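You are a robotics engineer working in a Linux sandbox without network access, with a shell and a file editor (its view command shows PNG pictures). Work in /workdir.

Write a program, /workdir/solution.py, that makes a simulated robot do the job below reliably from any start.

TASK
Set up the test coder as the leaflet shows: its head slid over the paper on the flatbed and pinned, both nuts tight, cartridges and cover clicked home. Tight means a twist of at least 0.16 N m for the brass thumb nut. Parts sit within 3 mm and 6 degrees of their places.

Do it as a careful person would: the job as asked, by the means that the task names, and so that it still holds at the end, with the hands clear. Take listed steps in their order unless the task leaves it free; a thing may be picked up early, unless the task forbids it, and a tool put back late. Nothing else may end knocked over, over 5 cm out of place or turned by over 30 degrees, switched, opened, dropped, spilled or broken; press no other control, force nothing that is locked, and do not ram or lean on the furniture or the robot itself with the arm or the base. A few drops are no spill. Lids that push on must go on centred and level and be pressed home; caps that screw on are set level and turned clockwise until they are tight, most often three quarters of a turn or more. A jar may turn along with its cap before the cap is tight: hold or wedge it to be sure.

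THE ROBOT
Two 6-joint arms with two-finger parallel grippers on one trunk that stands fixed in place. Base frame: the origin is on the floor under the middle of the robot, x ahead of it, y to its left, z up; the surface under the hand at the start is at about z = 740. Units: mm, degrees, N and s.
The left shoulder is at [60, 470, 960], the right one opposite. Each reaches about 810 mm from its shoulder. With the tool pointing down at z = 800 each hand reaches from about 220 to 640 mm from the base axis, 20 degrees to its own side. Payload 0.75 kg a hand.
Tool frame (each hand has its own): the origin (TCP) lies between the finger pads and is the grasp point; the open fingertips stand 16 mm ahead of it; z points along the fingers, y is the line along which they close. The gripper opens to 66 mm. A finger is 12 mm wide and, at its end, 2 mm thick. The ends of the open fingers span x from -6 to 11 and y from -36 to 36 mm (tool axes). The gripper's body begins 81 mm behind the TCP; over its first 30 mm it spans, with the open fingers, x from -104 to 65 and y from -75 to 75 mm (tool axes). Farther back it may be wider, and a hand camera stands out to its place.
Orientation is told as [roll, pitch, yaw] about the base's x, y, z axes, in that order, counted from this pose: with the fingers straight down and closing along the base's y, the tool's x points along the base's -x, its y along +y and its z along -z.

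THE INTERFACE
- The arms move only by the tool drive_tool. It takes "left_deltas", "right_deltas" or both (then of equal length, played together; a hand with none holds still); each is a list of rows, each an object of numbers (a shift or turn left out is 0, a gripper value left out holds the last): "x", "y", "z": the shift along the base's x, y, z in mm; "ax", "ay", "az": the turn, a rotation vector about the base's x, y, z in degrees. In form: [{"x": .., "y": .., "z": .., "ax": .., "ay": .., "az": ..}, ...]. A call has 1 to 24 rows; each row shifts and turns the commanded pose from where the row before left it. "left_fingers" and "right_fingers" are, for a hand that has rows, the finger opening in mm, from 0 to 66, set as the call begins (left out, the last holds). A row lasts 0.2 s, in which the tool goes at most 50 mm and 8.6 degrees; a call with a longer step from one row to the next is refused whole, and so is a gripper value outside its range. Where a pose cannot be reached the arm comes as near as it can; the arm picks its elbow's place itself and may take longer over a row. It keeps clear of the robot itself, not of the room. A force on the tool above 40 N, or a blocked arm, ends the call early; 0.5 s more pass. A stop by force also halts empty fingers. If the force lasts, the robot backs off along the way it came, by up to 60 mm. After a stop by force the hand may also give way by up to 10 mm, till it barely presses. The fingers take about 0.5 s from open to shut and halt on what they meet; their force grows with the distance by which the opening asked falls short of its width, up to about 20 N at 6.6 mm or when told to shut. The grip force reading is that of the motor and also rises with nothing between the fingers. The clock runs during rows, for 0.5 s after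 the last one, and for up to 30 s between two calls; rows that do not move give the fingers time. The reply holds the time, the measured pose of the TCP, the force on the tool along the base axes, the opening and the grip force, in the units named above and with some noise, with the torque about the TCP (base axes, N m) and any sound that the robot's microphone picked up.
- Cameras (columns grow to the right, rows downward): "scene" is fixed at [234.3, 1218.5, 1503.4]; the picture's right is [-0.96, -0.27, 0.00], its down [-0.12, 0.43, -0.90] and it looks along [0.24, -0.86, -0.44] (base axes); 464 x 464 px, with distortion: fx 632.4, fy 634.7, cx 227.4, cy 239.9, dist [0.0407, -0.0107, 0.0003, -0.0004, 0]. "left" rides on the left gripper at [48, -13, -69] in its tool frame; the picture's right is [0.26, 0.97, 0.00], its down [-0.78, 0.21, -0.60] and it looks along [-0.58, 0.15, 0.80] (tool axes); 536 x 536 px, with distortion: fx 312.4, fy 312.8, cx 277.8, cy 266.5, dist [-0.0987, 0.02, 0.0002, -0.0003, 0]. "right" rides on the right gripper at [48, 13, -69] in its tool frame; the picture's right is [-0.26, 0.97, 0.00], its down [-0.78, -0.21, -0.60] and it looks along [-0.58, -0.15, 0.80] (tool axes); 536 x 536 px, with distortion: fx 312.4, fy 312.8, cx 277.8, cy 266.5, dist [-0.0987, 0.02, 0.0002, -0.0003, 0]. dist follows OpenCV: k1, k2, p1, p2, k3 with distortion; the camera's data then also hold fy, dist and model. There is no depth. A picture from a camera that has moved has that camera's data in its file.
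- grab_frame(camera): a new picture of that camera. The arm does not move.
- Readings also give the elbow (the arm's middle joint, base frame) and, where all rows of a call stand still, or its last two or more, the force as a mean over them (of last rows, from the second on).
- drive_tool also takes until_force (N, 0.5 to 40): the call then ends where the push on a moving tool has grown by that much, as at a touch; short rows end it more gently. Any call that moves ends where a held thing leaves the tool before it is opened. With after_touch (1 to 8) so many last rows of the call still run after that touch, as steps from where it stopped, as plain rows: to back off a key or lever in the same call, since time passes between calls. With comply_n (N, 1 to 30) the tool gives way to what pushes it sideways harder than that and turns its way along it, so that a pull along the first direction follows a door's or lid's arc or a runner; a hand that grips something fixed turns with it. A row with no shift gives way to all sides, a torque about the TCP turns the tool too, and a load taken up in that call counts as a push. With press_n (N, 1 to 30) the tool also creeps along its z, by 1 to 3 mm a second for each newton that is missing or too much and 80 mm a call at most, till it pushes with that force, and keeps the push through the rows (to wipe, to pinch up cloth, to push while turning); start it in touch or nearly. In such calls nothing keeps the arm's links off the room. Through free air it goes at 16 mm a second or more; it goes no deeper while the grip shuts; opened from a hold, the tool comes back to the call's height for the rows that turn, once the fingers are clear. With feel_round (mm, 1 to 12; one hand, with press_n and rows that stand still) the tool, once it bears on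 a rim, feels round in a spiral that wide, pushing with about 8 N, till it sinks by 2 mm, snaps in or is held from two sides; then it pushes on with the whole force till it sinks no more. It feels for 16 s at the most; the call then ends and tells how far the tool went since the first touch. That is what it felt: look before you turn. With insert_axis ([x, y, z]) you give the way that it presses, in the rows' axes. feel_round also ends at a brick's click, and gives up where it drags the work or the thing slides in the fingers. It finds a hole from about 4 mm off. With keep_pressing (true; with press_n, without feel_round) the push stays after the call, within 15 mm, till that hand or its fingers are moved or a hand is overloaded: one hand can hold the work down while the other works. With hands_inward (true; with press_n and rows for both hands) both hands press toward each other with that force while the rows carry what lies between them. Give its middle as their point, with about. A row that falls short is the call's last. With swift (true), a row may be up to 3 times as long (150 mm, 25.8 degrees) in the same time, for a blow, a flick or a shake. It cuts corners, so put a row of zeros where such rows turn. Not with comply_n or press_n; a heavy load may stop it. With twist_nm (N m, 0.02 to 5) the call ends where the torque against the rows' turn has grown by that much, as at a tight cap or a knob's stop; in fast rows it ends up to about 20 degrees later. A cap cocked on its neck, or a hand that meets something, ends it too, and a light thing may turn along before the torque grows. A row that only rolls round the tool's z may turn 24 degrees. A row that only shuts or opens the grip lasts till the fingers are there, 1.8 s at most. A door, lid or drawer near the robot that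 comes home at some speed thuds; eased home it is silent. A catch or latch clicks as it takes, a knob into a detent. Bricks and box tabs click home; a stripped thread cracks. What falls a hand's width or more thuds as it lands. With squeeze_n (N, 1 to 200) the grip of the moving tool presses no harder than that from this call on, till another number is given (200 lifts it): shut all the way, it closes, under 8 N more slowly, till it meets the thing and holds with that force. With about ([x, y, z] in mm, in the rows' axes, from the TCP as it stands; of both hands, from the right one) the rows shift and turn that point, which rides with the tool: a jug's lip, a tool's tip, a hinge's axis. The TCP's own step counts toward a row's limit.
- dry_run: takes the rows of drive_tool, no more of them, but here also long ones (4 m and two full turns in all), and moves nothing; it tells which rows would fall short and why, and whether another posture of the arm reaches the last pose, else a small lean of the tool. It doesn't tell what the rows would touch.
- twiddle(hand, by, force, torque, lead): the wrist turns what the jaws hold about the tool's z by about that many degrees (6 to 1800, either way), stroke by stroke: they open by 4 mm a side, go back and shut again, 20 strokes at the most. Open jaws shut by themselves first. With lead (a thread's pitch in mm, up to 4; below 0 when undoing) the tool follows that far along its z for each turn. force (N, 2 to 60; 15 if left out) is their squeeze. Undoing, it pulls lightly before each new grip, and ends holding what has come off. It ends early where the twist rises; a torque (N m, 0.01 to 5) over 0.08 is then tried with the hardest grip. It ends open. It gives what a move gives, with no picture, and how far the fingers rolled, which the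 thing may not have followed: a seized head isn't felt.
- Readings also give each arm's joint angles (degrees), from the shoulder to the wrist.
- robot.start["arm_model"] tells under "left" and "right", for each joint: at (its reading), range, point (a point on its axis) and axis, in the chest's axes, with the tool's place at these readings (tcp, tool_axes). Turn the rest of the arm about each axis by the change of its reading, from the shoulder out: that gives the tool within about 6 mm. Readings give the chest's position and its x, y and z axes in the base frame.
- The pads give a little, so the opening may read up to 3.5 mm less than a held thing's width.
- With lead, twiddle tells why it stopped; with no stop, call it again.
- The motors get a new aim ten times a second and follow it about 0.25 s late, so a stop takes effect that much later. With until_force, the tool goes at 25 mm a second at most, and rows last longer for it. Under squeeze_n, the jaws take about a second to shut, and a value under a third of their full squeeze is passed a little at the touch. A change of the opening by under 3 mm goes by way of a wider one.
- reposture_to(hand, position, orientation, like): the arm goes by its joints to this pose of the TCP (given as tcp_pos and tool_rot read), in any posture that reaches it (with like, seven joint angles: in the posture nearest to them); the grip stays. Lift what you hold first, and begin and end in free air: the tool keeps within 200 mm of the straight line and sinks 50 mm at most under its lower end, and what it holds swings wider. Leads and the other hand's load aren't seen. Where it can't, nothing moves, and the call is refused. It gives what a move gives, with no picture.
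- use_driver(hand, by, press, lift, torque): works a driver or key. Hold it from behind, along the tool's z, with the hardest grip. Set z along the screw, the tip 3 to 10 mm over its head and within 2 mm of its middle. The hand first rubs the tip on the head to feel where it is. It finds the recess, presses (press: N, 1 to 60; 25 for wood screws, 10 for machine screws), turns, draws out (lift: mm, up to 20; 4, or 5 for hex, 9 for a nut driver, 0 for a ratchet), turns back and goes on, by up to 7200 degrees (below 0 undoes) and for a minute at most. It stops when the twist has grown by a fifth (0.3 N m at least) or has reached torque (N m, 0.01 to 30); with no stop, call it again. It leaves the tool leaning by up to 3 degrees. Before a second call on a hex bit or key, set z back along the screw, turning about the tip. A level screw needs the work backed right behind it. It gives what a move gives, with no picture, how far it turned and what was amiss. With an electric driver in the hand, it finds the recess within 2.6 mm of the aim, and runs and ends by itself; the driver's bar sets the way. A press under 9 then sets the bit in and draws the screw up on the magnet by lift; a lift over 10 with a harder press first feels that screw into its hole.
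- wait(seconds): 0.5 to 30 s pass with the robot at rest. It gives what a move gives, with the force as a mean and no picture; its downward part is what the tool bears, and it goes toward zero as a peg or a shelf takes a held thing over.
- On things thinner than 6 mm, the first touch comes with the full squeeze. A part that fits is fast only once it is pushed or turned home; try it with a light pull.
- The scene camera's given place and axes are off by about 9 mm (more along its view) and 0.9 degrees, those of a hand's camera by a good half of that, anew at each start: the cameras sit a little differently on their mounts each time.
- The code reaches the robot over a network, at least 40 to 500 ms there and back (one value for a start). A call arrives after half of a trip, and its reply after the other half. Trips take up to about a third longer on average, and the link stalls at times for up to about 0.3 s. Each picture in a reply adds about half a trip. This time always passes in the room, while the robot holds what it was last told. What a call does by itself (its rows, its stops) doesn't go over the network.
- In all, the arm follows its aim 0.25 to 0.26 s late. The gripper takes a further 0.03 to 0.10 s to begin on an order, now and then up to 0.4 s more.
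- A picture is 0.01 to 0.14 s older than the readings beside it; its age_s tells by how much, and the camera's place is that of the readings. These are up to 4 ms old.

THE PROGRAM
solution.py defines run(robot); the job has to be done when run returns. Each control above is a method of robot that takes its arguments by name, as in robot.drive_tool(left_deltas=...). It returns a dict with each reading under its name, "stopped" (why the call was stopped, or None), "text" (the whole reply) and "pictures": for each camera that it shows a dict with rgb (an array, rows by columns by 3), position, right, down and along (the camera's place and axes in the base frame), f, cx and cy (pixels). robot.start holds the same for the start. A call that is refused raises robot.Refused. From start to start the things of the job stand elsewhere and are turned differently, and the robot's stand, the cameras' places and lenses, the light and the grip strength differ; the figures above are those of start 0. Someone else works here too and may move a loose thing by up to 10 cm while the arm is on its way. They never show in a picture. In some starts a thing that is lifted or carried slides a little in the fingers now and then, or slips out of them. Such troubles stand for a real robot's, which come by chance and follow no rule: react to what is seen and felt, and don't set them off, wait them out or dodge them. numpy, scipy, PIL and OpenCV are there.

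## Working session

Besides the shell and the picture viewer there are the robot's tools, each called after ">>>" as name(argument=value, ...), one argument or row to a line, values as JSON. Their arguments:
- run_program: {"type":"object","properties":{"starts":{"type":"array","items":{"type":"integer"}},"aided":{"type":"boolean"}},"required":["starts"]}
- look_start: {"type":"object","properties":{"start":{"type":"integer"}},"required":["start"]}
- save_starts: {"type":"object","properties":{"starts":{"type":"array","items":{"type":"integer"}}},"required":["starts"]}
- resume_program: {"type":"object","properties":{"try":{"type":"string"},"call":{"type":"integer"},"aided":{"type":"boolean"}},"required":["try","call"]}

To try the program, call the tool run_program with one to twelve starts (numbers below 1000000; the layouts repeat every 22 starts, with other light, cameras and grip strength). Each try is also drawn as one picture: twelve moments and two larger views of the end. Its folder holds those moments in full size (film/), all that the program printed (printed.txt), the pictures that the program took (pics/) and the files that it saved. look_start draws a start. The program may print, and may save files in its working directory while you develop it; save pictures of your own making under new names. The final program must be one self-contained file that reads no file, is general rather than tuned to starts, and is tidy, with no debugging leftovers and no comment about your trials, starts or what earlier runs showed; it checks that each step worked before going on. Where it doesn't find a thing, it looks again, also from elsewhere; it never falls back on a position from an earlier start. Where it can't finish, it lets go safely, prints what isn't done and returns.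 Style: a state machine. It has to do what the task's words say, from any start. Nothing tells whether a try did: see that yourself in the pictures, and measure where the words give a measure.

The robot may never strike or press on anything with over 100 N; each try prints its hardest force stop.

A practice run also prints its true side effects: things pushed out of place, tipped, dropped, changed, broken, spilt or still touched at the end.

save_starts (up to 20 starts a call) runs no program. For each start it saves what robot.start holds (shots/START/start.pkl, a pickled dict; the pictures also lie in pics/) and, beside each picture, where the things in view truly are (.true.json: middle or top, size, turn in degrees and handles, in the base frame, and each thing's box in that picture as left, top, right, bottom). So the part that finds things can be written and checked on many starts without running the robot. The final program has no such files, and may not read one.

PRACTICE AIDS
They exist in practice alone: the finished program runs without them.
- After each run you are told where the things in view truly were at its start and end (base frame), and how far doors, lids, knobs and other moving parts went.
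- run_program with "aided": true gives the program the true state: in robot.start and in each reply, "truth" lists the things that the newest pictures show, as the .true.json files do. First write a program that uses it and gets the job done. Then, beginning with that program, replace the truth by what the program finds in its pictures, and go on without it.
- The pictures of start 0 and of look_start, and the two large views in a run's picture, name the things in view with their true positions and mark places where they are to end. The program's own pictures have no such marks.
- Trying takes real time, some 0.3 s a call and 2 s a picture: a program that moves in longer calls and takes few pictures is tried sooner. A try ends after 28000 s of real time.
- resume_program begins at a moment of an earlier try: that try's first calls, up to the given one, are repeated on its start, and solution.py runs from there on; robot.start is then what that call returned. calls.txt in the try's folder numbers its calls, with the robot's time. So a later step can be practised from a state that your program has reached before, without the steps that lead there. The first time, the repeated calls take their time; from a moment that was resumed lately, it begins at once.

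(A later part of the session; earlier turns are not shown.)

```bash
cd /workdir; cat src/p1_*.py src/p3_*.py src/p5_*.py
```

```text
import copy
import functools
import itertools

import cv2
import numpy as np
from scipy.spatial import ConvexHull
from scipy.spatial.transform import Rotation

# ---------------------------------------------------------------------------------------------
# Geometry. Poses are 4 x 4 matrices; lengths are in mm and angles in degrees.
# ---------------------------------------------------------------------------------------------

say = lambda *a: None  # local
EX, EY, EZ = np.eye(3)
RAD = np.pi / 180


def unit(v):
    v = np.asarray(v, float)
    return v / np.maximum(np.linalg.norm(v, axis=-1, keepdims=True), 1e-12)


def turn(vector):
    """Rotation matrix of a rotation vector."""
    return cv2.Rodrigues(np.asarray(vector, float) * RAD)[0]


def turn_of(R):
    """Rotation vector of a rotation matrix."""
    return Rotation.from_matrix(R[:3, :3]).as_rotvec(degrees=True)


def pose(p=(0, 0, 0), R=None):
    T = np.eye(4)
    T[:3, 3] = p
    if R is not None:
        T[:3, :3] = R
    return T


def spin(angle, axis=EZ):
    return pose(R=turn(angle * axis))


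def inverse(T):
    return pose(-T[:3, :3].T @ T[:3, 3], T[:3, :3].T)


def apply(T, X):
    return np.asarray(X, float) @ T[:3, :3].T + T[:3, 3]


def shifted(T, d):
    """The pose T moved by d along the outer axes."""
    return pose(T[:3, 3] + d, T[:3, :3])


def from_vector(v):
    return pose(v[:3], turn(v[3:]))


def to_vector(T):
    return np.r_[T[:3, 3], turn_of(T)]


def difference(A, B):
    """Shift and turn, along the outer axes, that take the pose B to the pose A."""
    return np.r_[A[:3, 3] - B[:3, 3], turn_of(A[:3, :3] @ B[:3, :3].T)]


def displaced(T, d):
    return pose(T[:3, 3] + d[:3], turn(d[3:]) @ T[:3, :3])


def angle_between(a, b):
    return np.arccos(np.clip(unit(a) @ unit(b), -1, 1)) / RAD


def turn_onto(a, b):
    """The least rotation that takes the direction a to the direction b."""
    return turn(unit(np.cross(a, b)) * angle_between(a, b))


def rectangle(x0, x1, y0, y1):
    return np.array([(x0, y0), (x1, y0), (x1, y1), (x0, y1)], float)


def circle(x, y, r, sides=32):
    a = np.arange(sides) * 2 * np.pi / sides
    return np.c_[x + r * np.cos(a), y + r * np.sin(a)]


class Shape:
    """Convex solids, with points along the edges that a camera may see of them.

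    An edge point is a row of: place, tangent, the normals of the two faces that meet there, the
    way out of the thing, a colour key (inside less outside; zero for any contrast), the weight as
    an outline and the weight as a crease.
    """

    PLACE, TANGENT, FACE_A, FACE_B, OUT, KEY = (slice(k, k + 3) for k in range(0, 18, 3))
    OUTLINE, CREASE = 18, 19

    def __init__(self, step=3.0):
        self.step = step
        self.edges = np.zeros((0, 20))
        self.solids = []
        self.corners = []

    def line(self, a, b, face_a, face_b, out, key, outline, crease, frame):
        a, b = np.asarray(a, float), np.asarray(b, float)
        count = max(1, int(np.linalg.norm(b - a) / self.step + 0.5))
        places = a + np.outer((np.arange(count) + 0.5) / count, b - a)
        ways = np.array([unit(b - a), face_a, face_b, unit(out)]) @ frame[:3, :3].T
        rest = np.r_[ways.ravel(), key, outline, crease]
        self.edges = np.vstack([self.edges, np.c_[apply(frame, places), np.tile(rest, (count, 1))]])

    def prism(self, outline, z0, z1, key=(0, 0, 0), weight=1.0, crease=0.6, foot=1.0, head=1.0,
              frame=np.eye(4)):
        """A solid over a convex counter-clockwise outline; one of many sides counts as round."""
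        outline = np.asarray(outline, float)
        ahead = np.roll(outline, -1, 0)
        normals = unit(np.c_[(ahead - outline)[:, ::-1] * (1, -1), np.zeros(len(outline))])
        is_round = len(outline) > 12
        for a, b, n, before in zip(outline, ahead, normals, np.roll(normals, 1, 0)):
            for z, cap, share in ((z0, -EZ, foot), (z1, EZ, head)):
                if weight * share:
                    self.line((*a, z), (*b, z), n, cap, n + cap, key, weight * share, crease * share, frame)
            if weight:
                self.line((*a, z0), (*a, z1), n, before, n + before, key, weight,
                          0 if is_round else crease, frame)
        keep = slice(None, None, max(1, len(outline) // 12) if is_round else 1)
        planes = np.c_[normals, -(normals[:, :2] * outline).sum(1)][keep]
        planes = np.vstack([planes, (0, 0, -1, z0), (0, 0, 1, -z1)])
        self.solids.append(planes @ inverse(frame))
        self.corners.append(apply(frame, [(*p, z) for p in outline[keep] for z in (z0, z1)]))
        return self

    def box(self, x0, x1, y0, y1, z0, z1, **style):
        return self.prism(rectangle(x0, x1, y0, y1), z0, z1, **style)

    def cylinder(self, x, y, r, z0, z1, **style):
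        return self.prism(circle(x, y, r, 32 if r > 5 else 16), z0, z1, **style)

    def hull(self, points):
        """A solid round these points, with no edges to look for."""
        points = np.asarray(points, float)
        self.solids.append(np.unique(ConvexHull(points).equations.round(5), axis=0))
        self.corners.append(points)
        return self

    def patch(self, outline, z, key=(0, 0, 0), weight=1.0, sides=None, frame=np.eye(4)):
        """A flat mark on a face whose normal is the frame's z."""
        for k, (a, b) in enumerate(zip(outline, np.roll(outline, -1, 0))):
            if sides is None or k in sides:
                out = (b[1] - a[1], a[0] - b[0], 0)
                self.line((*a, z), (*b, z), EZ, EZ, out, key, weight, weight, frame)
        return self

    def hole(self, x, y, r, z, weight=1.5, frame=np.eye(4)):
        return self.patch(circle(x, y, r, 16 if r < 6 else 28), z, DARK, weight, frame=frame)

    def at(self, T):
        moved = Shape(self.step)
        moved.edges = self.edges.copy()
        moved.edges[:, :15] = (self.edges[:, :15].reshape(-1, 3) @ T[:3, :3].T).reshape(-1, 15)
        moved.edges[:, self.PLACE] += T[:3, 3]
        back = inverse(T)
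        moved.solids = [planes @ back for planes in self.solids]
        moved.corners = [apply(T, c) for c in self.corners]
        return moved

    def __add__(self, other):
        both = Shape(self.step)
        both.edges = np.vstack([self.edges, other.edges])
        both.solids = self.solids + other.solids
        both.corners = self.corners + other.corners
        return both


DARK = (-0.58, -0.58, -0.58)
BRIGHT = (0.58, 0.58, 0.58)


def stacked(solids):
    return np.vstack(solids), np.cumsum([0] + [len(s) for s in solids[:-1]])


def hidden(eye, X, solids, skin=0.4):
    """Which of the points X a solid hides from the eye."""
    if not solids or not len(X):
        return np.zeros(len(X), bool)
    planes, starts = stacked(solids)
    planes = planes.astype(np.float32)
    near = (planes[:, :3] @ eye + planes[:, 3] + skin).astype(np.float32)[:, None]
    far = planes[:, :3] @ X.T.astype(np.float32) + (planes[:, 3:] + skin)
    with np.errstate(divide="ignore", invalid="ignore"):
        t = near / (near - far)
    enter = np.where(near > 0, np.where(far >= 0, 2, t), 0)
    leave = np.where((near <= 0) & (far > 0), t, 1)
    return (np.maximum.reduceat(enter, starts) < np.minimum.reduceat(leave, starts)).any(0)


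def clearance(X, solids):
    """How far, at the least, each of the points X lies from the solids (below zero: inside)."""
    if not solids:
        return np.full(len(X), 1e3)
    planes, starts = stacked(solids)
    return np.maximum.reduceat(planes[:, :3] @ X.T + planes[:, 3:], starts).min(0)
from p2_vision import *  # local
# ---------------------------------------------------------------------------------------------
# The gripper, in its tool frame.
# ---------------------------------------------------------------------------------------------

OPEN = 66.0
TIP = np.array([2.5, 0.0, 16.0])
PINCH = np.array([2.5, 0.0, 10.0])

# Sections through a finger: z, the span in x, and the span in y beyond half the opening.
FINGER_SECTIONS = ((16.0, -2.0, 7.5, 0.0, 2.0), (-5.0, -9.7, 13.0, 2.1, 12.0), (-32.0, -19.5, 18.5, 4.8, 23.0),
                   (-48.0, -25.5, 28.5, 6.0, 26.0), (-68.0, -26.0, 24.0, 6.0, 27.0))
# Boxes round the rest of the hand: the spans in x, y and z.
HAND_BOXES = ((-27, 22, -76, 76, -104, -77), (36, 66, -22, 22, -94, -68), (-115, -27, -26, 26, -142, -95),
              (-40, 25, -28, 28, -225, -104))


def finger_solids(opening):
    fingers = Shape()
    for side in (1, -1):
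        rings = [[(x, side * (opening / 2 + y), z) for x in (x0, x1) for y in (y0, y1)]
                 for z, x0, x1, y0, y1 in FINGER_SECTIONS]
        fingers.hull(rings[0] + rings[1] + rings[2]).hull(rings[2] + rings[3] + rings[4])
    return fingers


def finger_edges(opening):
    """The outline of the fingers as their own camera sees it."""
    fingers = Shape(1.5)
    for side in (1, -1):
        def at(x, y, z):
            return np.array([x, side * (opening / 2 + y), z + 0.6])

        for a, b, out, weight in ((at(-2.46, 0.17, 13.56), at(-21.97, 5.62, -40), (-1, -side / 2, 0), 1),
                                  (at(-0.91, 0.01, 15.25), at(5.1, 0.1, 15.45), (0, -side, 0.3), 2),
                                  (at(7.96, 2.45, 14.27), at(15.95, 19.6, -25), (1, 0, 1), 1)):
            facing = unit((48, 0, -69) - a)
            fingers.line(a, b, facing, facing, out, DARK, weight, weight, np.eye(4))
    return fingers


def find_mount(views, nominal):
    """The camera's pose in the tool frame, from where its pictures show the fingers."""
    views = [view.seen_from(nominal) for view in views]
    for view in views:
        view.blind = np.zeros_like(view.blind)
    shapes = [finger_edges(view.opening) for view in views]
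    shifts = grid(*[np.arange(-13, 13.1, 1.0)] * 3)
    merit = np.zeros(len(shifts))
    for view, shape in zip(views, shapes):
        trace = Trace(view, shape)
        grey = cv2.GaussianBlur(np.log(view.tones).mean(2), (0, 0), 2.5)
        rise = np.dstack([cv2.Sobel(grey, cv2.CV_32F, *order) / 8 for order in ((1, 0), (0, 1))])
        pixels = view.project(trace.places[::5] + shifts[:, None])
        strength = (view.sample(rise, pixels) * trace.across[::5]).sum(2)
        merit += np.clip(strength, -0.05, 0.05) @ trace.weight[::5]
    frame = pose(nominal[:3, 3])
    fit = fit_shape(views, shapes, pose(shifts[merit.argmax()]), (5, 5, 5, 0.4, 0.4, 0.4), (8, 6, 4, 3, 2, 2),
                    frame, prior=np.eye(4))
    return inverse(fit.pose) @ nominal, fit.share
from p4_things import *  # local
# ---------------------------------------------------------------------------------------------
# The arms: kinematics, calibration against the coder, and moves that allow for joint friction.
# Joint vectors hold the six joints that move, as the motors read them.
# ---------------------------------------------------------------------------------------------

LINKS = np.array([305.9, 300.05, 199.8])
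ELBOW_BEND = 11.22
JOINT_LOW = np.array([-170, -95, 22, -150, 14, -171])
JOINT_HIGH = np.array([170, 66, 165, 150, 122, 171])
PLAY = np.array([0.12, 0.74, 0.42, 0.16, 0.16, 0.17])
SCATTER = np.array([0.08, 0.14, 0.25, 0.11, 0.16, 0.11])
GIVE = np.array([0.15, 0.15, 0.14, 0.6, 0.6, 0.6])
MOUNTS = {"left": from_vector((47.75, -12.64, -68.6, -31.13, -23.98, 72.45)),
          "right": from_vector((47.8, 12.7, -69.86, -25.66, -33.36, 100.8))}
FINGERS_DOWN = np.diag([-1.0, 1.0, -1.0])
ROW_SHIFT, ROW_TURN, ROW_ROLL, ROWS_A_CALL = 48.0, 8.3, 22.0, 24
BLOCKED = 4.2


def about(axis, angle):
    """Rotation matrices about the y axis (1) or the z axis (2), for an array of angles."""
    c, s = np.cos(angle * RAD), np.sin(angle * RAD)
    R = np.zeros(np.shape(angle) + (3, 3))
    i, j = (axis + 1) % 3, (axis + 2) % 3
    R[..., axis, axis], R[..., i, i], R[..., j, j], R[..., i, j], R[..., j, i] = 1, c, c, -s, s
    return R


class Chain:
    """An arm's links at the joint vectors q, in the robot's base frame."""

    def __init__(self, q, side, links=LINKS):
        q = np.moveaxis(np.asarray(q, float), -1, 0)
        plane = about(2, side * q[0])
        forearm = plane @ about(1, q[1] + q[2])
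        rolled = forearm @ about(2, side * q[3])
        R = rolled @ about(1, q[4]) @ about(2, side * q[5])
        self.shoulder = np.array([60, -470 * side, 960.0]) + 0 * R[..., 0]
        self.elbow = self.shoulder + links[0] * (plane @ about(1, q[1] + ELBOW_BEND))[..., 2]
        self.wrist = self.elbow + links[1] * forearm[..., 2]
        self.tool = np.zeros(R.shape[:-2] + (4, 4))
        self.tool[..., :3, :3], self.tool[..., :3, 3], self.tool[..., 3, 3] = R, self.wrist + links[2] * R[..., 2], 1
        self.axes = np.stack([side * plane[..., 2], plane[..., 1], plane[..., 1], side * forearm[..., 2],
                              rolled[..., 1], side * R[..., 2]], -2)
        self.pivots = np.stack([self.shoulder, self.shoulder, self.elbow] + [self.wrist] * 3, -2)

    def torques(self, force, place):
        """The torque (N m) at each joint of a force on the hand."""
        return (np.cross(place[..., None, :] - self.pivots, force) * self.axes).sum(-1) / 1000

    def sag(self):
        """How far the arm's weight takes each joint from its aim."""
        weight = -7.85 * EZ
        upper = self.torques(weight, 0.32 * self.shoulder + 0.68 * self.elbow) * (1, 1, 0, 0, 0, 0)
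        lower = self.torques(weight, 0.45 * self.elbow + 0.55 * self.wrist) * (1, 1, 1, 0, 0, 0)
        hand = self.torques(weight, (self.tool @ (-8, 0, -125, 1))[..., :3])
        return GIVE * (upper + lower + hand)


def solve(T, side, links=LINKS):
    """Joint vectors for tool poses in the robot's base frame; not a number where out of reach."""
    R = T[..., :3, :3]
    x, y, z = np.moveaxis(T[..., :3, 3] - links[2] * R[..., 2] - (60, -470 * side, 960), -1, 0)
    heading, rise, span = np.arctan2(y, x) / RAD, np.arctan2(np.hypot(x, y), z) / RAD, np.sqrt(x * x + y * y + z * z)
    with np.errstate(invalid="ignore"):
        upper = rise - np.arccos((links[0] ** 2 + span ** 2 - links[1] ** 2) / (2 * links[0] * span)) / RAD
        lower = rise + np.arccos((links[1] ** 2 + span ** 2 - links[0] ** 2) / (2 * links[1] * span)) / RAD
    W = np.swapaxes(about(2, heading) @ about(1, lower), -1, -2) @ R
    return np.stack([side * heading, upper - ELBOW_BEND, lower - upper + ELBOW_BEND,
                     side * np.arctan2(W[..., 1, 2], W[..., 0, 2]) / RAD,
                     np.arccos(np.clip(W[..., 2, 2], -1, 1)) / RAD,
                     side * np.arctan2(W[..., 2, 1], -W[..., 2, 0]) / RAD], -1)


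def differences(A, B):
    """Like `difference`, for rows of poses."""
    turns = Rotation.from_matrix(A[:, :3, :3] @ np.swapaxes(B[:, :3, :3], 1, 2)).as_rotvec(degrees=True)
    return np.c_[A[:, :3, 3] - B[:, :3, 3], turns]


def between(A, B, shares):
    """Poses on the straight way from A to B."""
    step = difference(B, A)
    return np.array([displaced(A, share * step) for share in shares])


def eased(rows):
    """Shares of the way at the end of each row, for a move that starts and stops gently."""
    speeds = np.minimum(1, np.minimum(np.arange(1, rows + 1) / 1.5, np.arange(rows, 0, -1) / 2.5))
    return np.cumsum(speeds) / speeds.sum()


class Calibration:
    """Where the tool truly is, in the coder's frame, at given joint readings.

    It is learnt from sightings: camera poses found by fitting the coder's shape to pictures. The
    unknowns are the base's pose, the joints' offsets, the links' lengths and the camera's mount.
    """

    SPREAD = np.r_[60, 60, 4, 0.35, 0.35, 5, 1.2, 0.6, 0.7, 2.8, 2.5, 2.5, 1.2, 1.2, 1.0, 0.6, 0.4, 0.6, 0.2, 0.2, 0.2]
    READING_NOISE = np.diag(np.square([0.4, 0.4, 0.4, 0.08, 0.08, 0.08]))

    def __init__(self, side, mount):
        self.side, self.rough_mount, self.rough_base = side, mount, np.eye(4)
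        self.values = np.zeros(21)
        self.sightings = []
        self.adopt(self.values)

    def adopt(self, values):
        self.base = displaced(self.rough_base, values[:6])
        self.offsets, self.links = values[6:12], LINKS + values[12:15]
        self.mount = displaced(self.rough_mount, values[15:])

    def place(self, base=None, mount=None):
        self.rough_base = self.rough_base if base is None else base
        self.rough_mount = self.rough_mount if mount is None else mount
        self.adopt(self.values)
        if self.sightings:
            self.refit()

    def chain(self, q):
        return Chain(q + self.offsets, self.side, self.links)

    def tool(self, q):
        return self.base @ self.chain(q).tool

    def joints(self, T):
        return solve(inverse(self.base) @ T, self.side, self.links) - self.offsets

    def learn(self, q, camera, covariance):
        self.sightings.append((q, camera, np.linalg.cholesky(np.linalg.inv(covariance + self.READING_NOISE)).T))
        self.refit()

    def refit(self):
        q, cameras, whiten = (np.array(column) for column in zip(*self.sightings[-80:]))

        def misfit(values):
            self.adopt(values)
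            return np.einsum("nij,nj->ni", whiten, differences(self.tool(q) @ self.mount, cameras))

        for _ in range(2):
            now = misfit(self.values)
            J = np.stack([(misfit(self.values + 0.01 * e) - now) / 0.01 for e in np.eye(21)], -1).reshape(-1, 21)
            w = np.repeat(1 / (1 + (now ** 2).sum(1) / 50) ** 0.5 if len(q) > 3 else np.ones(len(q)), 6)
            normal = J.T @ (J * w[:, None]) + np.diag(self.SPREAD ** -2)
            self.values = self.values - np.linalg.solve(normal, J.T @ (w * now.ravel()) + self.values / self.SPREAD ** 2)
        self.adopt(self.values)


class Arm:
    """Drives one arm. Poses given to it are true tool poses in the coder's frame.

    A joint only moves once its aim leads it by its play. So every move first takes up the play in
    the direction of travel, and the estimate of the aim is corrected by how the joints follow it.
    """

    def __init__(self, robot, name):
        self.robot, self.name, self.side = robot, name, 1 if name == "right" else -1
        self.calibration = Calibration(self.side, MOUNTS[name])
        self.trim = np.zeros(6)
        self.has_clicked = False
        self.take(robot.start)
        self.forget_aim()

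    def take(self, reply):
        R = Rotation.from_euler("xyz", reply[self.name + "_tool_rot"], degrees=True).as_matrix()
        by_motors = np.delete(np.array(reply[self.name + "_joint angles"], float), 2)
        by_pose = solve(pose(reply[self.name + "_tcp_pos"], R @ FINGERS_DOWN), self.side)
        self.q = by_pose if np.abs(by_pose - by_motors).max() < 0.5 else by_motors
        self.force = np.array(reply[self.name + "_contact_force"], float)
        self.twist = -float(reply[self.name + "_moment"][2])
        self.opening = float(reply[self.name + "_gripper_width"])
        self.has_clicked = self.has_clicked or any(sound in str(reply.get("heard")) for sound in ("snap", "click"))
        self.reply = reply

    def forget_aim(self):
        self.aim = Chain(self.q - Chain(self.q, self.side).sag(), self.side).tool
        self.doubt = (2 * PLAY + 0.3) ** 2
        self.ways = np.zeros(6)

    @property
    def tool(self):
        return displaced(self.calibration.tool(self.q), self.trim)

    def joints(self, T):
        return self.calibration.joints(displaced(T, -self.trim))

    def slack(self):
        """How far each joint's aim leads it."""
        return np.nan_to_num(solve(self.aim, self.side) - self.q + Chain(self.q, self.side).sag())

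    @property
    def is_blocked(self):
        return self.force[2] > BLOCKED

    def send(self, aims, fingers=None, row_turn=ROW_TURN, **options):
        """Plays the aims as rows. Tells whether all of them were played."""
        rows = []
        for aim in aims:
            step = difference(aim, self.aim)
            parts = int(max(np.linalg.norm(step[:3]) / ROW_SHIFT, np.linalg.norm(step[3:]) / row_turn)) + 1
            rows += [dict(zip(("x", "y", "z", "ax", "ay", "az"), np.round(step / parts, 4).tolist()))] * parts
            self.aim = aim
        if fingers is not None:
            options[self.name + "_fingers"] = float(np.clip(fingers, 0, OPEN))
        for first in range(0, len(rows), ROWS_A_CALL):
            self.take(self.robot.drive_tool(**{self.name + "_deltas": rows[first:first + ROWS_A_CALL]}, **options))
            if self.reply["stopped"]:
                self.forget_aim()
                return False
        return True

    def aims_along(self, path, pushes=None):
        """Aims that take the joints along the path, and the way each joint last goes."""
        path = np.vstack([self.q, path])
        ways, slacks = np.zeros(6), []
        last = path[0].copy()
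        for k in range(1, len(path)):
            ahead = path[min(k + 1, len(path) - 1)] - last
            moving = np.abs(ahead) > 0.025
            ways[moving], last[moving] = np.sign(ahead[moving]), path[k, moving]
            slacks.append(ways * PLAY)
        chain = Chain(path, self.side)
        aims = path - chain.sag() + np.array(slacks[:1] + slacks)
        if pushes is not None:
            forces = np.vstack([np.zeros(3), pushes]) @ self.calibration.base[:3, :3]
            aims += GIVE * chain.torques(forces[:, None], chain.tool[:, :3, 3])
        aims[:, 2] = np.maximum(aims[:, 2], ELBOW_BEND + 3)
        return list(Chain(aims, self.side).tool), ways

    def follow(self, path, free=True, rest=0, pushes=None, fingers=None):
        """Goes along a path of joint vectors; in free air the arm learns where its aim is."""
        before = self.q
        aims, ways = self.aims_along(path, pushes)
        if not self.send(aims + aims[-1:] * rest, fingers):
            return False
        self.doubt += np.minimum(0.4, 0.05 + 0.01 * np.abs(self.q - before).sum()) ** 2 + (0.2 * PLAY * (ways - self.ways)) ** 2
        self.ways = np.where(ways == 0, self.ways, ways)
        if free and not self.is_blocked:
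            self.correct_aim(ways, before)
        return True

    def correct_aim(self, ways, before):
        """A joint that has moved trails its aim by its play, and none trails it by more."""
        slack, moved = self.slack(), self.q - before
        ways = np.where(ways == 0, np.sign(moved) * (np.abs(moved) > SCATTER), ways)
        trailing = np.where(ways == 0, np.clip(slack, -PLAY, PLAY), ways * PLAY)
        gain = self.doubt / (self.doubt + SCATTER ** 2)
        self.doubt *= 1 - gain * np.abs(ways)
        self.aim = Chain(self.q - Chain(self.q, self.side).sag() + slack + gain * (trailing - slack), self.side).tool

    def swing(self, stops, speed=1.0, fingers=None):
        """Goes through the given joint vectors, all joints in step between one and the next."""
        corners = np.vstack([self.q, stops])
        path = np.vstack([np.linspace(a, b, 12, endpoint=False) for a, b in zip(corners, corners[1:])] + [corners[-1]])
        tools = Chain(path, self.side).tool
        steps = differences(tools[1:], tools[:-1])
        rows = np.maximum(np.linalg.norm(steps[:, :3], axis=1) / ROW_SHIFT, np.linalg.norm(steps[:, 3:], axis=1) / ROW_TURN)
        rows = np.r_[0, np.cumsum(rows + 1e-6)]
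        marks = rows[-1] * eased(int(rows[-1] / (0.95 * speed) + 2.5))
        return self.follow(np.stack([np.interp(marks, rows, joint) for joint in path.T], 1), rest=1, fingers=fingers)

    def line_to(self, goal, step):
        """Joint vectors on the straight way to a pose, about `step` mm apart."""
        start, way = self.tool, difference(goal, self.tool)
        rows = int(max(np.linalg.norm(way[:3]) / step, np.linalg.norm(way[3:]) / 5) + 1.5)
        path = np.array([self.joints(T) for T in between(start, goal, eased(rows))])
        return path[np.isfinite(path).all(1)]

    def glide(self, goal, step=12.0, free=True, rest=1, fingers=None):
        """Goes straight to a pose."""
        path = self.line_to(goal, step)
        return len(path) > 0 and self.follow(path, free, rest, fingers=fingers)

    def rub(self, point, shifts, forces):
        """Shifts a point that rides with the tool while it bears down with these forces.

        The wrist alone moves it sideways, since a turn of the shoulder or the elbow would upset the force.
        """
        chain, base = self.calibration.chain(self.q), self.calibration.base[:3, :3]
        slopes = np.c_[np.cross(chain.axes, apply(chain.tool, point) - chain.pivots) @ base.T * RAD, chain.axes[:, 2]]
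        slopes *= np.array([0, 1, 0, 1, 1, 1])[:, None]
        path = self.q + shifts @ np.linalg.solve(slopes @ slopes.T + 0.05 * np.eye(6), slopes[:, :3]).T
        path[:, 1] = np.maximum.accumulate(np.maximum(path[:, 1], self.q[1] + 0.03))
        return self.follow(path, False, 1, np.outer(np.broadcast_to(forces, len(path)), -EZ))

    def roll(self, angle, step=ROW_ROLL, fingers=None, **options):
        """Turns the hand about its own axis, once the fingers have gone to their opening."""
        aims = [self.aim @ spin(share * angle) for share in np.linspace(0, 1, int(abs(angle) / step) + 2)[1:]]
        return self.send([self.aim] * (0 if fingers is None else 4) + aims, fingers, ROW_ROLL + 1, **options)

    def miss(self, goal, point=TIP):
        """How far a point that rides with the tool lies from where it would at the goal."""
        return apply(self.tool, point) - apply(goal, point)

    def settle(self, goal, tolerance=0.5, point=TIP, tries=4):
        """Corrects until the point lies within the tolerance of where it would at the goal."""
        for _ in range(tries):
            if np.linalg.norm(self.miss(goal, point) * (1, 1, 0.5)) < tolerance or not self.glide(goal, 4.0):
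                break
        return np.linalg.norm(self.miss(goal, point) * (1, 1, 0.5)) < 2 * tolerance

    def set_fingers(self, opening, **options):
        self.send([self.aim] * 2, opening, **options)
```

```bash
cd /workdir; cat src/p4_*.py src/p6_*.py src/p7_*.py
```

```text
from p3_gripper import *  # local
# ---------------------------------------------------------------------------------------------
# The coder. Its frame has the origin on the table, under the paper's middle line, with x away
# from the robot. All planning is done in this frame.
# ---------------------------------------------------------------------------------------------

BED = 22.9
STUD_X, DOWEL_X, STUD_Y, STUD_TOP = -54.6, -22.6, 61.1, 47.0
FORK_X, FORK_TOP, FORK_END_TOP = -96.7, 44.6, 38.5
RAIL_X, CARRIAGE_TOP = 114.8, 121.7
HOLDER_X, HOLDER_TOP, BAY_FLOOR, BAY_PITCH = 34.4, 68.6, 33.0, 24.05
RING_Y, RING_TOP = 57.15, 64.1
RACK_X, RACK_Y, RACK_TOP = 120.4, -250.2, 14.6
HEAD_PARKED = 145.3

ALONG_Y = pose(R=turn((90, 0, 0)))
FACING_ROBOT = pose(R=np.array([[0, 0, -1], [-1, 0, 0], [0, 1, 0]]))


def ground(X):
    """The height of what a part would rest on at these places: the flatbed or the table."""
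    return BED * ((X[..., 0] > -115) & (X[..., 0] < 132) & (X[..., 1] > -129) & (X[..., 1] < 230))


def on_rack(X):
    return (np.abs(X[..., 0] - 90) < 52) & (np.abs(X[..., 1] - RACK_Y) < 76)


def coder_frame():
    """The flatbed with its paper, studs, forks and rail, and the rack beside it."""
    s = Shape(4.0)
    s.box(-114.8, 132, -129, 229.6, 0, 22, weight=0.2, crease=0, head=0)
    s.patch(rectangle(-110.9, 94.1, 49.2, 222.3), BED, weight=0.6, sides=(1, 2, 3))
    s.patch(rectangle(-110.9, 94.1, -122.3, -49.2), BED, weight=0.6, sides=(0, 1, 3))
    s.patch(rectangle(-113.4, 130, -49.2, 49.2), BED, (0.7, 0.6, -0.3), sides=(0, 2))
    for k in range(5):
        x = -110.8 + 52.1 * k
        s.patch(rectangle(x, x + 46, -43.4, 43.4), BED, (-0.3, -0.1, 0.95), 1.2, None if k < 4 else (3,))
    for side in (1, -1):
        s.cylinder(STUD_X, side * STUD_Y, 2.9, BED, STUD_TOP, weight=0.5, crease=0, head=0)
        s.cylinder(DOWEL_X, side * STUD_Y, 2.9, BED, 34, weight=0.5, crease=0, head=0)
        s.box(FORK_X - 10.9, FORK_X + 10.9, *sorted((side * 61.55, side * 65.05)), BED, FORK_END_TOP, crease=0.3)
        for way in (1, -1):
            prong = np.array([(4.6, BED), (10.9, BED), (10.9, FORK_TOP), (7.2, FORK_TOP), (4.6, 40.9)])
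            s.prism((prong * (way, 1) + (FORK_X, 0))[::way], *sorted((side * 53.27, side * 61.05)),
                    crease=0.3, frame=ALONG_Y)
            s.box(*sorted((61.5 + way * 5.3, 61.5 + way * 11.8)), *sorted((RACK_Y + side * 52, RACK_Y + side * 60)),
                  1, 22.6, weight=0.5, crease=0.3, foot=0)
    s.cylinder(152, 43, 22, -57, 57, weight=0, frame=ALONG_Y)
    s.box(100.4, 128.7, 216.8, 228.1, 22, 116.5, weight=0.6, crease=0.2, foot=0)
    s.box(100.4, 128.7, -127.6, -116.6, 22, 116.5, weight=0.6, crease=0.2, foot=0)
    s.box(104.6, 125, -120, 220, 79.3, 110.4).hole(RAIL_X, 0, 4.46, 110.4)
    s.box(101.3, 139.4, RACK_Y - 75, RACK_Y + 75, 0, RACK_TOP, foot=0)
    s.hole(RACK_X, RACK_Y + 40, 4.55, RACK_TOP).hole(RACK_X, RACK_Y - 40, 9.4, RACK_TOP)
    s.patch(rectangle(39.4, 101.3, RACK_Y - 75, RACK_Y + 75), 1, DARK, 0.5, (0, 2, 3))
    return s


def coder_head():
    """The carriage with the cartridge holder and the ring, standing over the paper."""
    s = Shape(3.0)
    s.box(94.6, 134.8, -31.7, 31.7, 113, CARRIAGE_TOP, foot=0).hole(RAIL_X, 0, 4.46, CARRIAGE_TOP)
    s.box(94.6, 103.5, -31.7, 31.7, 44, 114, weight=0.6, crease=0.3, head=0)
    s.box(126, 134.8, -31.7, 31.7, 70, 114, weight=0)
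    s.box(57, 96, -19.8, 19.8, 48, 63.8, weight=0.5, crease=0.3, foot=0)
    s.box(10.05, 58.75, -38.4, 38.4, BAY_FLOOR, HOLDER_TOP, foot=0.3)
    for y in (-BAY_PITCH, 0, BAY_PITCH):
        s.patch(rectangle(HOLDER_X - 20.55, HOLDER_X + 20.55, y - 10.47, y + 10.47), HOLDER_TOP, DARK)
        s.patch(rectangle(y - 10.75, y + 10.75, 52, 67.3), -10.05, BRIGHT, 0.6, (1, 2, 3), FACING_ROBOT)
    s.cylinder(HOLDER_X, RING_Y, 14.55, 51.4, RING_TOP, weight=0.6, crease=0.4, foot=0.3)
    return s.hole(HOLDER_X, RING_Y, 9.36, RING_TOP, 0.8)
from p5_arm import *  # local
# ---------------------------------------------------------------------------------------------
# Finding the coder and the leaflet.
# ---------------------------------------------------------------------------------------------

TABLE_HEIGHT = 740.0


def grow(mask, pixels):
    return cv2.dilate(mask.astype(np.uint8), np.ones((2 * pixels + 1,) * 2, np.uint8)) > 0


def on_table(x, y, heading, z=0.0):
    return pose((x, y, z), turn((0, 0, heading)))


def placed(points, placings):
    """The points for each placing, a row of x, y and heading."""
    return points @ np.swapaxes(about(2, placings[:, 2]), 1, 2) + np.c_[placings[:, :2], 0 * placings[:, 2]][:, None]


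def flatbed_guesses(view, count=5):
    """Likely poses of the coder in the robot's base frame: white paper on a grey bed on a warm table."""
    along = np.linspace(-95, 75, 7)
    round_bed = np.r_[grid(along, (-150, 250), [0]), grid([-135], np.linspace(-100, 200, 8), [0])]
    groups = ((grid(along, (-32, 0, 32), [BED]), (0.7, 0)), (grid(along, (-105, -72, 72, 105), [BED]), (-0.7, -0.5)),
              (grid(along[:4], (140, 175, 205), [BED]), (-0.3, -0.5)), (round_bed, (0.2, 1)))
    tones = cv2.GaussianBlur(np.log(view.tones), (0, 0), 2)
    traits = np.dstack([tones.mean(2) / 0.3, (tones[:, :, 0] - tones[:, :, 2]) / 0.07])
    traits = np.clip(traits - np.percentile(traits[~view.blind], (25, 75), 0).mean(0), -1, 1) * ~view.blind[:, :, None]
    traits = cv2.copyMakeBorder(cv2.GaussianBlur(traits, (0, 0), 3)[1:-1, 1:-1], 1, 1, 1, 1, cv2.BORDER_CONSTANT)
    placings = grid(np.arange(250, 700, 14), np.arange(-450, 450, 12), np.arange(-30, 31, 7.5))
    merit = sum(view.sample(traits, view.project(placed(points + TABLE_HEIGHT * EZ, placings))).mean(1) @ signs
                for points, signs in groups)
    chosen = []
    for k in np.argsort(-merit)[:800]:
        if len(chosen) < count and all(np.linalg.norm((placings[k] - other) * (1, 1, 3)) > 40 for other in chosen):
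            chosen.append(placings[k])
    return [on_table(*placing, TABLE_HEIGHT) for placing in chosen]


def fit_coder(view, coder, guess, others=(), search=False):
    """The pose at which the view shows the coder, given how far off the view's own pose may be."""
    frame = pose(view.eye)
    if not search:
        return fit_shape([view], coder, guess, (8, 8, 8, 2, 2, 2), (8, 5, 3, 2), frame, others)
    trace = Trace(view, coder.at(guess), others)
    if len(trace.index) < 100:
        return Fit(guess, np.eye(6), 0.0, 0.0)
    angles = np.arange(-6, 6.1, 0.6)
    moves, _ = best_moves(trace, frame, grid([0], [0], [0], angles, angles, angles), 4, reach=50)
    fits = [fit_shape([view], coder, frame @ from_vector(move) @ inverse(frame) @ guess, (40, 40, 25, 5, 5, 5),
                      (14, 12, 9, 6, 4, 3, 2), frame, others, guess) for move in moves]
    return max(fits, key=lambda fit: fit.share)


# How dark the leaflet's print is, in squares of 30 mm.
LEAFLET_PRINT = np.array([[int(c) for c in row] for row in (
    "22133200000000", "13111120012211", "46534322322532", "11211211210011", "11110012211001",
    "24411003732561", "01112223333431", "11101441014320", "23414784029860", "34411341127650")], float).ravel()
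LEAFLET_SLOPE = np.array([0.5, 0, 0.866])
LEAFLET = Shape().hull([(x, y, z) for y in (-212, 212) for x, z in ((-2, 0), (151, 267), (195, 0), (160, 267))])


def find_leaflet(views, coder):
    """The leaflet's pose, from how well its print matches the views, and that match (up to 1)."""
    squares = grid(np.arange(285, 14, -30), np.arange(195, -196, -30))
    points = np.outer(squares[:, 0], LEAFLET_SLOPE) + np.outer(squares[:, 1], EY)
    images = []
    for view in views:
        free = np.pad(~(view.blind | grow(view.outline_mask(coder), 2))[1:-1, 1:-1], 1).astype(np.float32)
        grey = cv2.GaussianBlur(np.log(view.tones).mean(2) * free, (0, 0), 6)
        images.append(np.dstack([grey / np.maximum(cv2.GaussianBlur(free, (0, 0), 6), 1e-3), free]))

    def best_of(placings):
        merit, seen = np.zeros(len(placings)), np.zeros(len(placings))
        for view, image in zip(views, images):
            samples = view.sample(image, view.project(placed(points, placings)))
            w = samples[..., 1] > 0.9
            n = w.sum(1) + 1e-6
            a, b = (w * (v - ((w * v).sum(1) / n)[:, None]) for v in (-samples[..., 0], LEAFLET_PRINT))
            merit += n * (a * b).sum(1) / np.sqrt(((a * a).sum(1) + 0.002 * n) * (b * b).sum(1) + 1e-9)
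            seen += n
        k = np.argmax(merit / np.sqrt(seen))
        return placings[k], merit[k] / max(seen[k], 40)

    rough, _ = best_of(grid(np.arange(140, 440, 14), np.arange(-300, 560, 12), np.arange(-30, 31, 7.5)))
    fine, match = best_of(rough + grid(np.arange(-15, 16, 3), np.arange(-12, 13, 3), np.arange(-7.5, 8, 1.5)))
    return on_table(*fine), match
from p6_sight import *  # local
# ---------------------------------------------------------------------------------------------
# The loose parts. A part's frame has its origin under its middle and z up, as it ends.
# ---------------------------------------------------------------------------------------------

KEYS = {"green": (-0.65, 0.75, -0.1), "yellow": (0.45, 0.35, -0.8), "orange": (0.75, -0.05, -0.7),
        "red": (0.8, -0.4, -0.4), "blue": (-0.6, -0.2, 0.8), "dark": (0, 0, 0)}


class Grasp:
    """A tool pose in a part's frame, with the part's width between the fingers."""

    def __init__(self, T, width, cost=0.0):
        self.pose, self.width, self.cost = T, width, cost


def grasps_round(point, axis, width, cost=0.0, pinch=PINCH):
    """The grasps that pinch at the point along the axis, from every side."""
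    grasps = []
    for lean, y in itertools.product(np.arange(-180, 180, 7.5), (axis, -axis)):
        z = turn(lean * axis) @ (EY if axis is EZ else -EZ)
        R = np.c_[np.cross(y, z), y, z]
        grasps.append(Grasp(pose(point - R @ pinch, R), width, cost))
    return grasps


class Kind:
    """What is known of a sort of part.

    `grips` lists places to pinch it: the point, the closing axis, the width there and a cost.
    `twins` are the turns about its axis that leave it the same, `stances` the ways it can rest.
    """

    def __init__(self, name, colour, shape, grips, twins, stances):
        self.name, self.colour, self.shape = name, colour, shape
        self.grasps = [grasp for grip in grips for grasp in grasps_round(*grip)]
        self.twins = np.array(twins)
        self.is_round = len(twins) > 2
        self.level_grip = 0.14 if self.is_round else 0.7
        self.points = np.vstack(shape.corners)
        self.middle = (self.points.min(0) + self.points.max(0)) / 2
        self.height = self.points[:, 2].max()
        self.radius = np.linalg.norm(self.points - self.middle, axis=1).max()
        self.insides = [c.mean(0) + 0.7 * ((c[:, None] + c).reshape(-1, 3)[::1 + len(c) // 4] / 2 - c.mean(0))
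                        for c in shape.corners[:2]]
        self.skin = shape.edges[::max(1, len(shape.edges) // 60), Shape.PLACE]
        self.stances = [self.resting(turn(stance)) for stance in stances]

    def resting(self, R):
        middle = R @ self.middle
        return pose((-middle[0], -middle[1], -(self.points @ R.T)[:, 2].min()), R)


ROUND = [spin(a) for a in range(0, 360, 15)]
EITHER_WAY = [spin(0), spin(180)]


def guide_kind():
    s = Shape(2.0).box(-27.9, 27.9, -10.9, 10.9, 0, 16, key=KEYS["green"])
    s.hole(-16, 0, 3.4, 16).hole(16, 0, 3.4, 16)
    grips = [((0, 0, 9.5), EY, 22), ((0, 0, 12.5), EY, 22, 1.5), ((0, 0, 9.5), EX, 56, 1.5), ((0, 0, 8), EZ, 16, 1)]
    grips += [((x, 0, 11), EY, 22, 2.5) for x in (-18, 18)]
    return Kind("paper guide", "green", s, grips, EITHER_WAY, [(0, 0, 0), (90, 0, 0)])


def nut_kind():
    s = Shape(1.5).cylinder(0, 0, 12.8, 6, 17.3).hole(0, 0, 3.1, 17.3).cylinder(0, 0, 7, 0, 6, weight=0.3, head=0)
    grips = [((0, 0, z), EY, 26, cost, PINCH * EZ) for z, cost in ((12, 0), (14, 1.5))]
    return Kind("thumb nut", "yellow", s, grips, ROUND, [(0, 0, 0), (180, 0, 0), (90, 0, 0)])


def roller_kind():
    axle = shifted(ALONG_Y, (0, 0, 11))
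    s = Shape(2.0).cylinder(0, 0, 11, -49, 49, frame=axle)
    s.cylinder(0, 0, 4, 49, 60.5, frame=axle, foot=0).cylinder(0, 0, 4, -60.5, -49, frame=axle, head=0)
    return Kind("roller", "dark", s, [((0, 0, 10), EX, 22)], EITHER_WAY, [(0, 0, 0)])


def pin_kind():
    s = Shape(1.5).cylinder(0, 0, 9.9, 28, 49.3, key=KEYS["orange"]).cylinder(0, 0, 4, 6, 28, foot=0, head=0)
    s.cylinder(0, 0, 2.5, 0, 6, weight=0.5, head=0)
    return Kind("lock pin", "orange", s, [((0, 0, 38.5), EY, 20), ((0, 0, 44), EY, 20, 2)], ROUND, [(0, 90, 0), (180, 0, 0)])


def eye_kind():
    s = Shape(1.5).cylinder(0, 0, 11.9, 24, 47, key=KEYS["yellow"]).cylinder(0, 0, 9, 0, 24, head=0, foot=0.3)
    s.cylinder(0, 0, 5, 47, 49, weight=0.5, foot=0.5)
    return Kind("photo eye", "yellow", s, [((0, 0, 36), EY, 24), ((0, 0, 41), EY, 24, 1)], ROUND, [(0, 0, 0), (0, 90, 0), (180, 0, 0)])


def cartridge_kind(name, colour):
    s = Shape(2.0).box(-19.8, 19.8, -9.9, 9.9, 0, 60, key=KEYS[colour])
    for side in EITHER_WAY:
        s.patch(rectangle(-16.2, 16.2, 16.7, 44.9), 9.9, BRIGHT, frame=side @ ALONG_Y)
    grips = [((0, 0, z), axis, width, cost) for z, cost in ((46, 0), (54, 1.5)) for axis, width in ((EX, 40), (EY, 20))]
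    grips += [((x, 0, 53), EY, 20, 3) for x in (-12, 12)]
    return Kind(name + " cartridge", colour, s, grips, EITHER_WAY, [(0, 0, 0), (90, 0, 0), (0, 90, 0), (180, 0, 0)])


def cover_kind():
    profile = [(-24.4, 0), (24.4, 0), (24.4, 50.2), (-5.7, 50.2), (-24.4, 33.5)]
    s = Shape(2.0).prism(profile, -38.4, 38.4, frame=ALONG_Y)
    s.patch(rectangle(-34.4, 34.4, 21.5, 27.2), 24.4, BRIGHT, 1.5, frame=FACING_ROBOT)
    grips = [((0, 0, 22), EX, 49), ((0, 0, 28), EX, 49, 0.7)] + [((0, y, 27), EX, 49, 3) for y in (-24, 24)]
    return Kind("cover", "dark", s, grips, [spin(0)],
                [(0, 0, 0), (0, 90, 0), (0, -90, 0), (90, 0, 0), (-90, 0, 0), (180, 0, 0)])


GUIDE, NUT, ROLLER, PIN, EYE, COVER = guide_kind(), nut_kind(), roller_kind(), pin_kind(), eye_kind(), cover_kind()
BLACK, BLUE, RED = cartridge_kind("black", "dark"), cartridge_kind("blue", "blue"), cartridge_kind("red", "red")
STOCK = {GUIDE: 2, NUT: 2, ROLLER: 1, PIN: 1, BLACK: 1, BLUE: 1, RED: 1, COVER: 1, EYE: 1}


class Part:
    """A part that has been found. While a hand holds it, `pose` is in that hand's tool frame."""

    def __init__(self, kind, T):
        self.kind, self.pose = kind, T
        self.holder = None
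        self.seat = None
        self.restings = 0

    @property
    def shape(self):
        return self.kind.shape.at(self.pose)

    @property
    def middle(self):
        return apply(self.pose, self.kind.middle)


class Seat:
    """Where a part of some kind is to end, and how far above that it first meets the coder."""

    def __init__(self, kind, place, lead):
        self.kind, self.pose, self.lead = kind, pose(place), lead
        self.is_on_head = place[0] > 0
        self.clicks = kind in (BLACK, BLUE, RED, COVER)


GUIDE_SEATS = [Seat(GUIDE, ((STUD_X + DOWEL_X) / 2, y, BED), STUD_TOP - BED) for y in (STUD_Y, -STUD_Y)]
NUT_SEATS = [Seat(NUT, (STUD_X, y, BED + 16), STUD_TOP - BED - 16) for y in (STUD_Y, -STUD_Y)]
ROLLER_SEAT = Seat(ROLLER, (FORK_X, 0, BED), FORK_END_TOP - BED - 7)
PIN_SEAT = Seat(PIN, (RAIL_X, 0, CARRIAGE_TOP - 27), 27)
BAY_SEATS = [Seat(kind, (HOLDER_X, y, BAY_FLOOR), HOLDER_TOP - BAY_FLOOR)
             for kind, y in ((BLACK, BAY_PITCH), (BLUE, 0), (RED, -BAY_PITCH))]
COVER_SEAT = Seat(COVER, (HOLDER_X, 0, HOLDER_TOP), BAY_FLOOR + 60 - HOLDER_TOP)
EYE_SEAT = Seat(EYE, (HOLDER_X, RING_Y, RING_TOP - 22), 22)
ROLLER_IN_RACK = pose((61.5, RACK_Y, 9))
```

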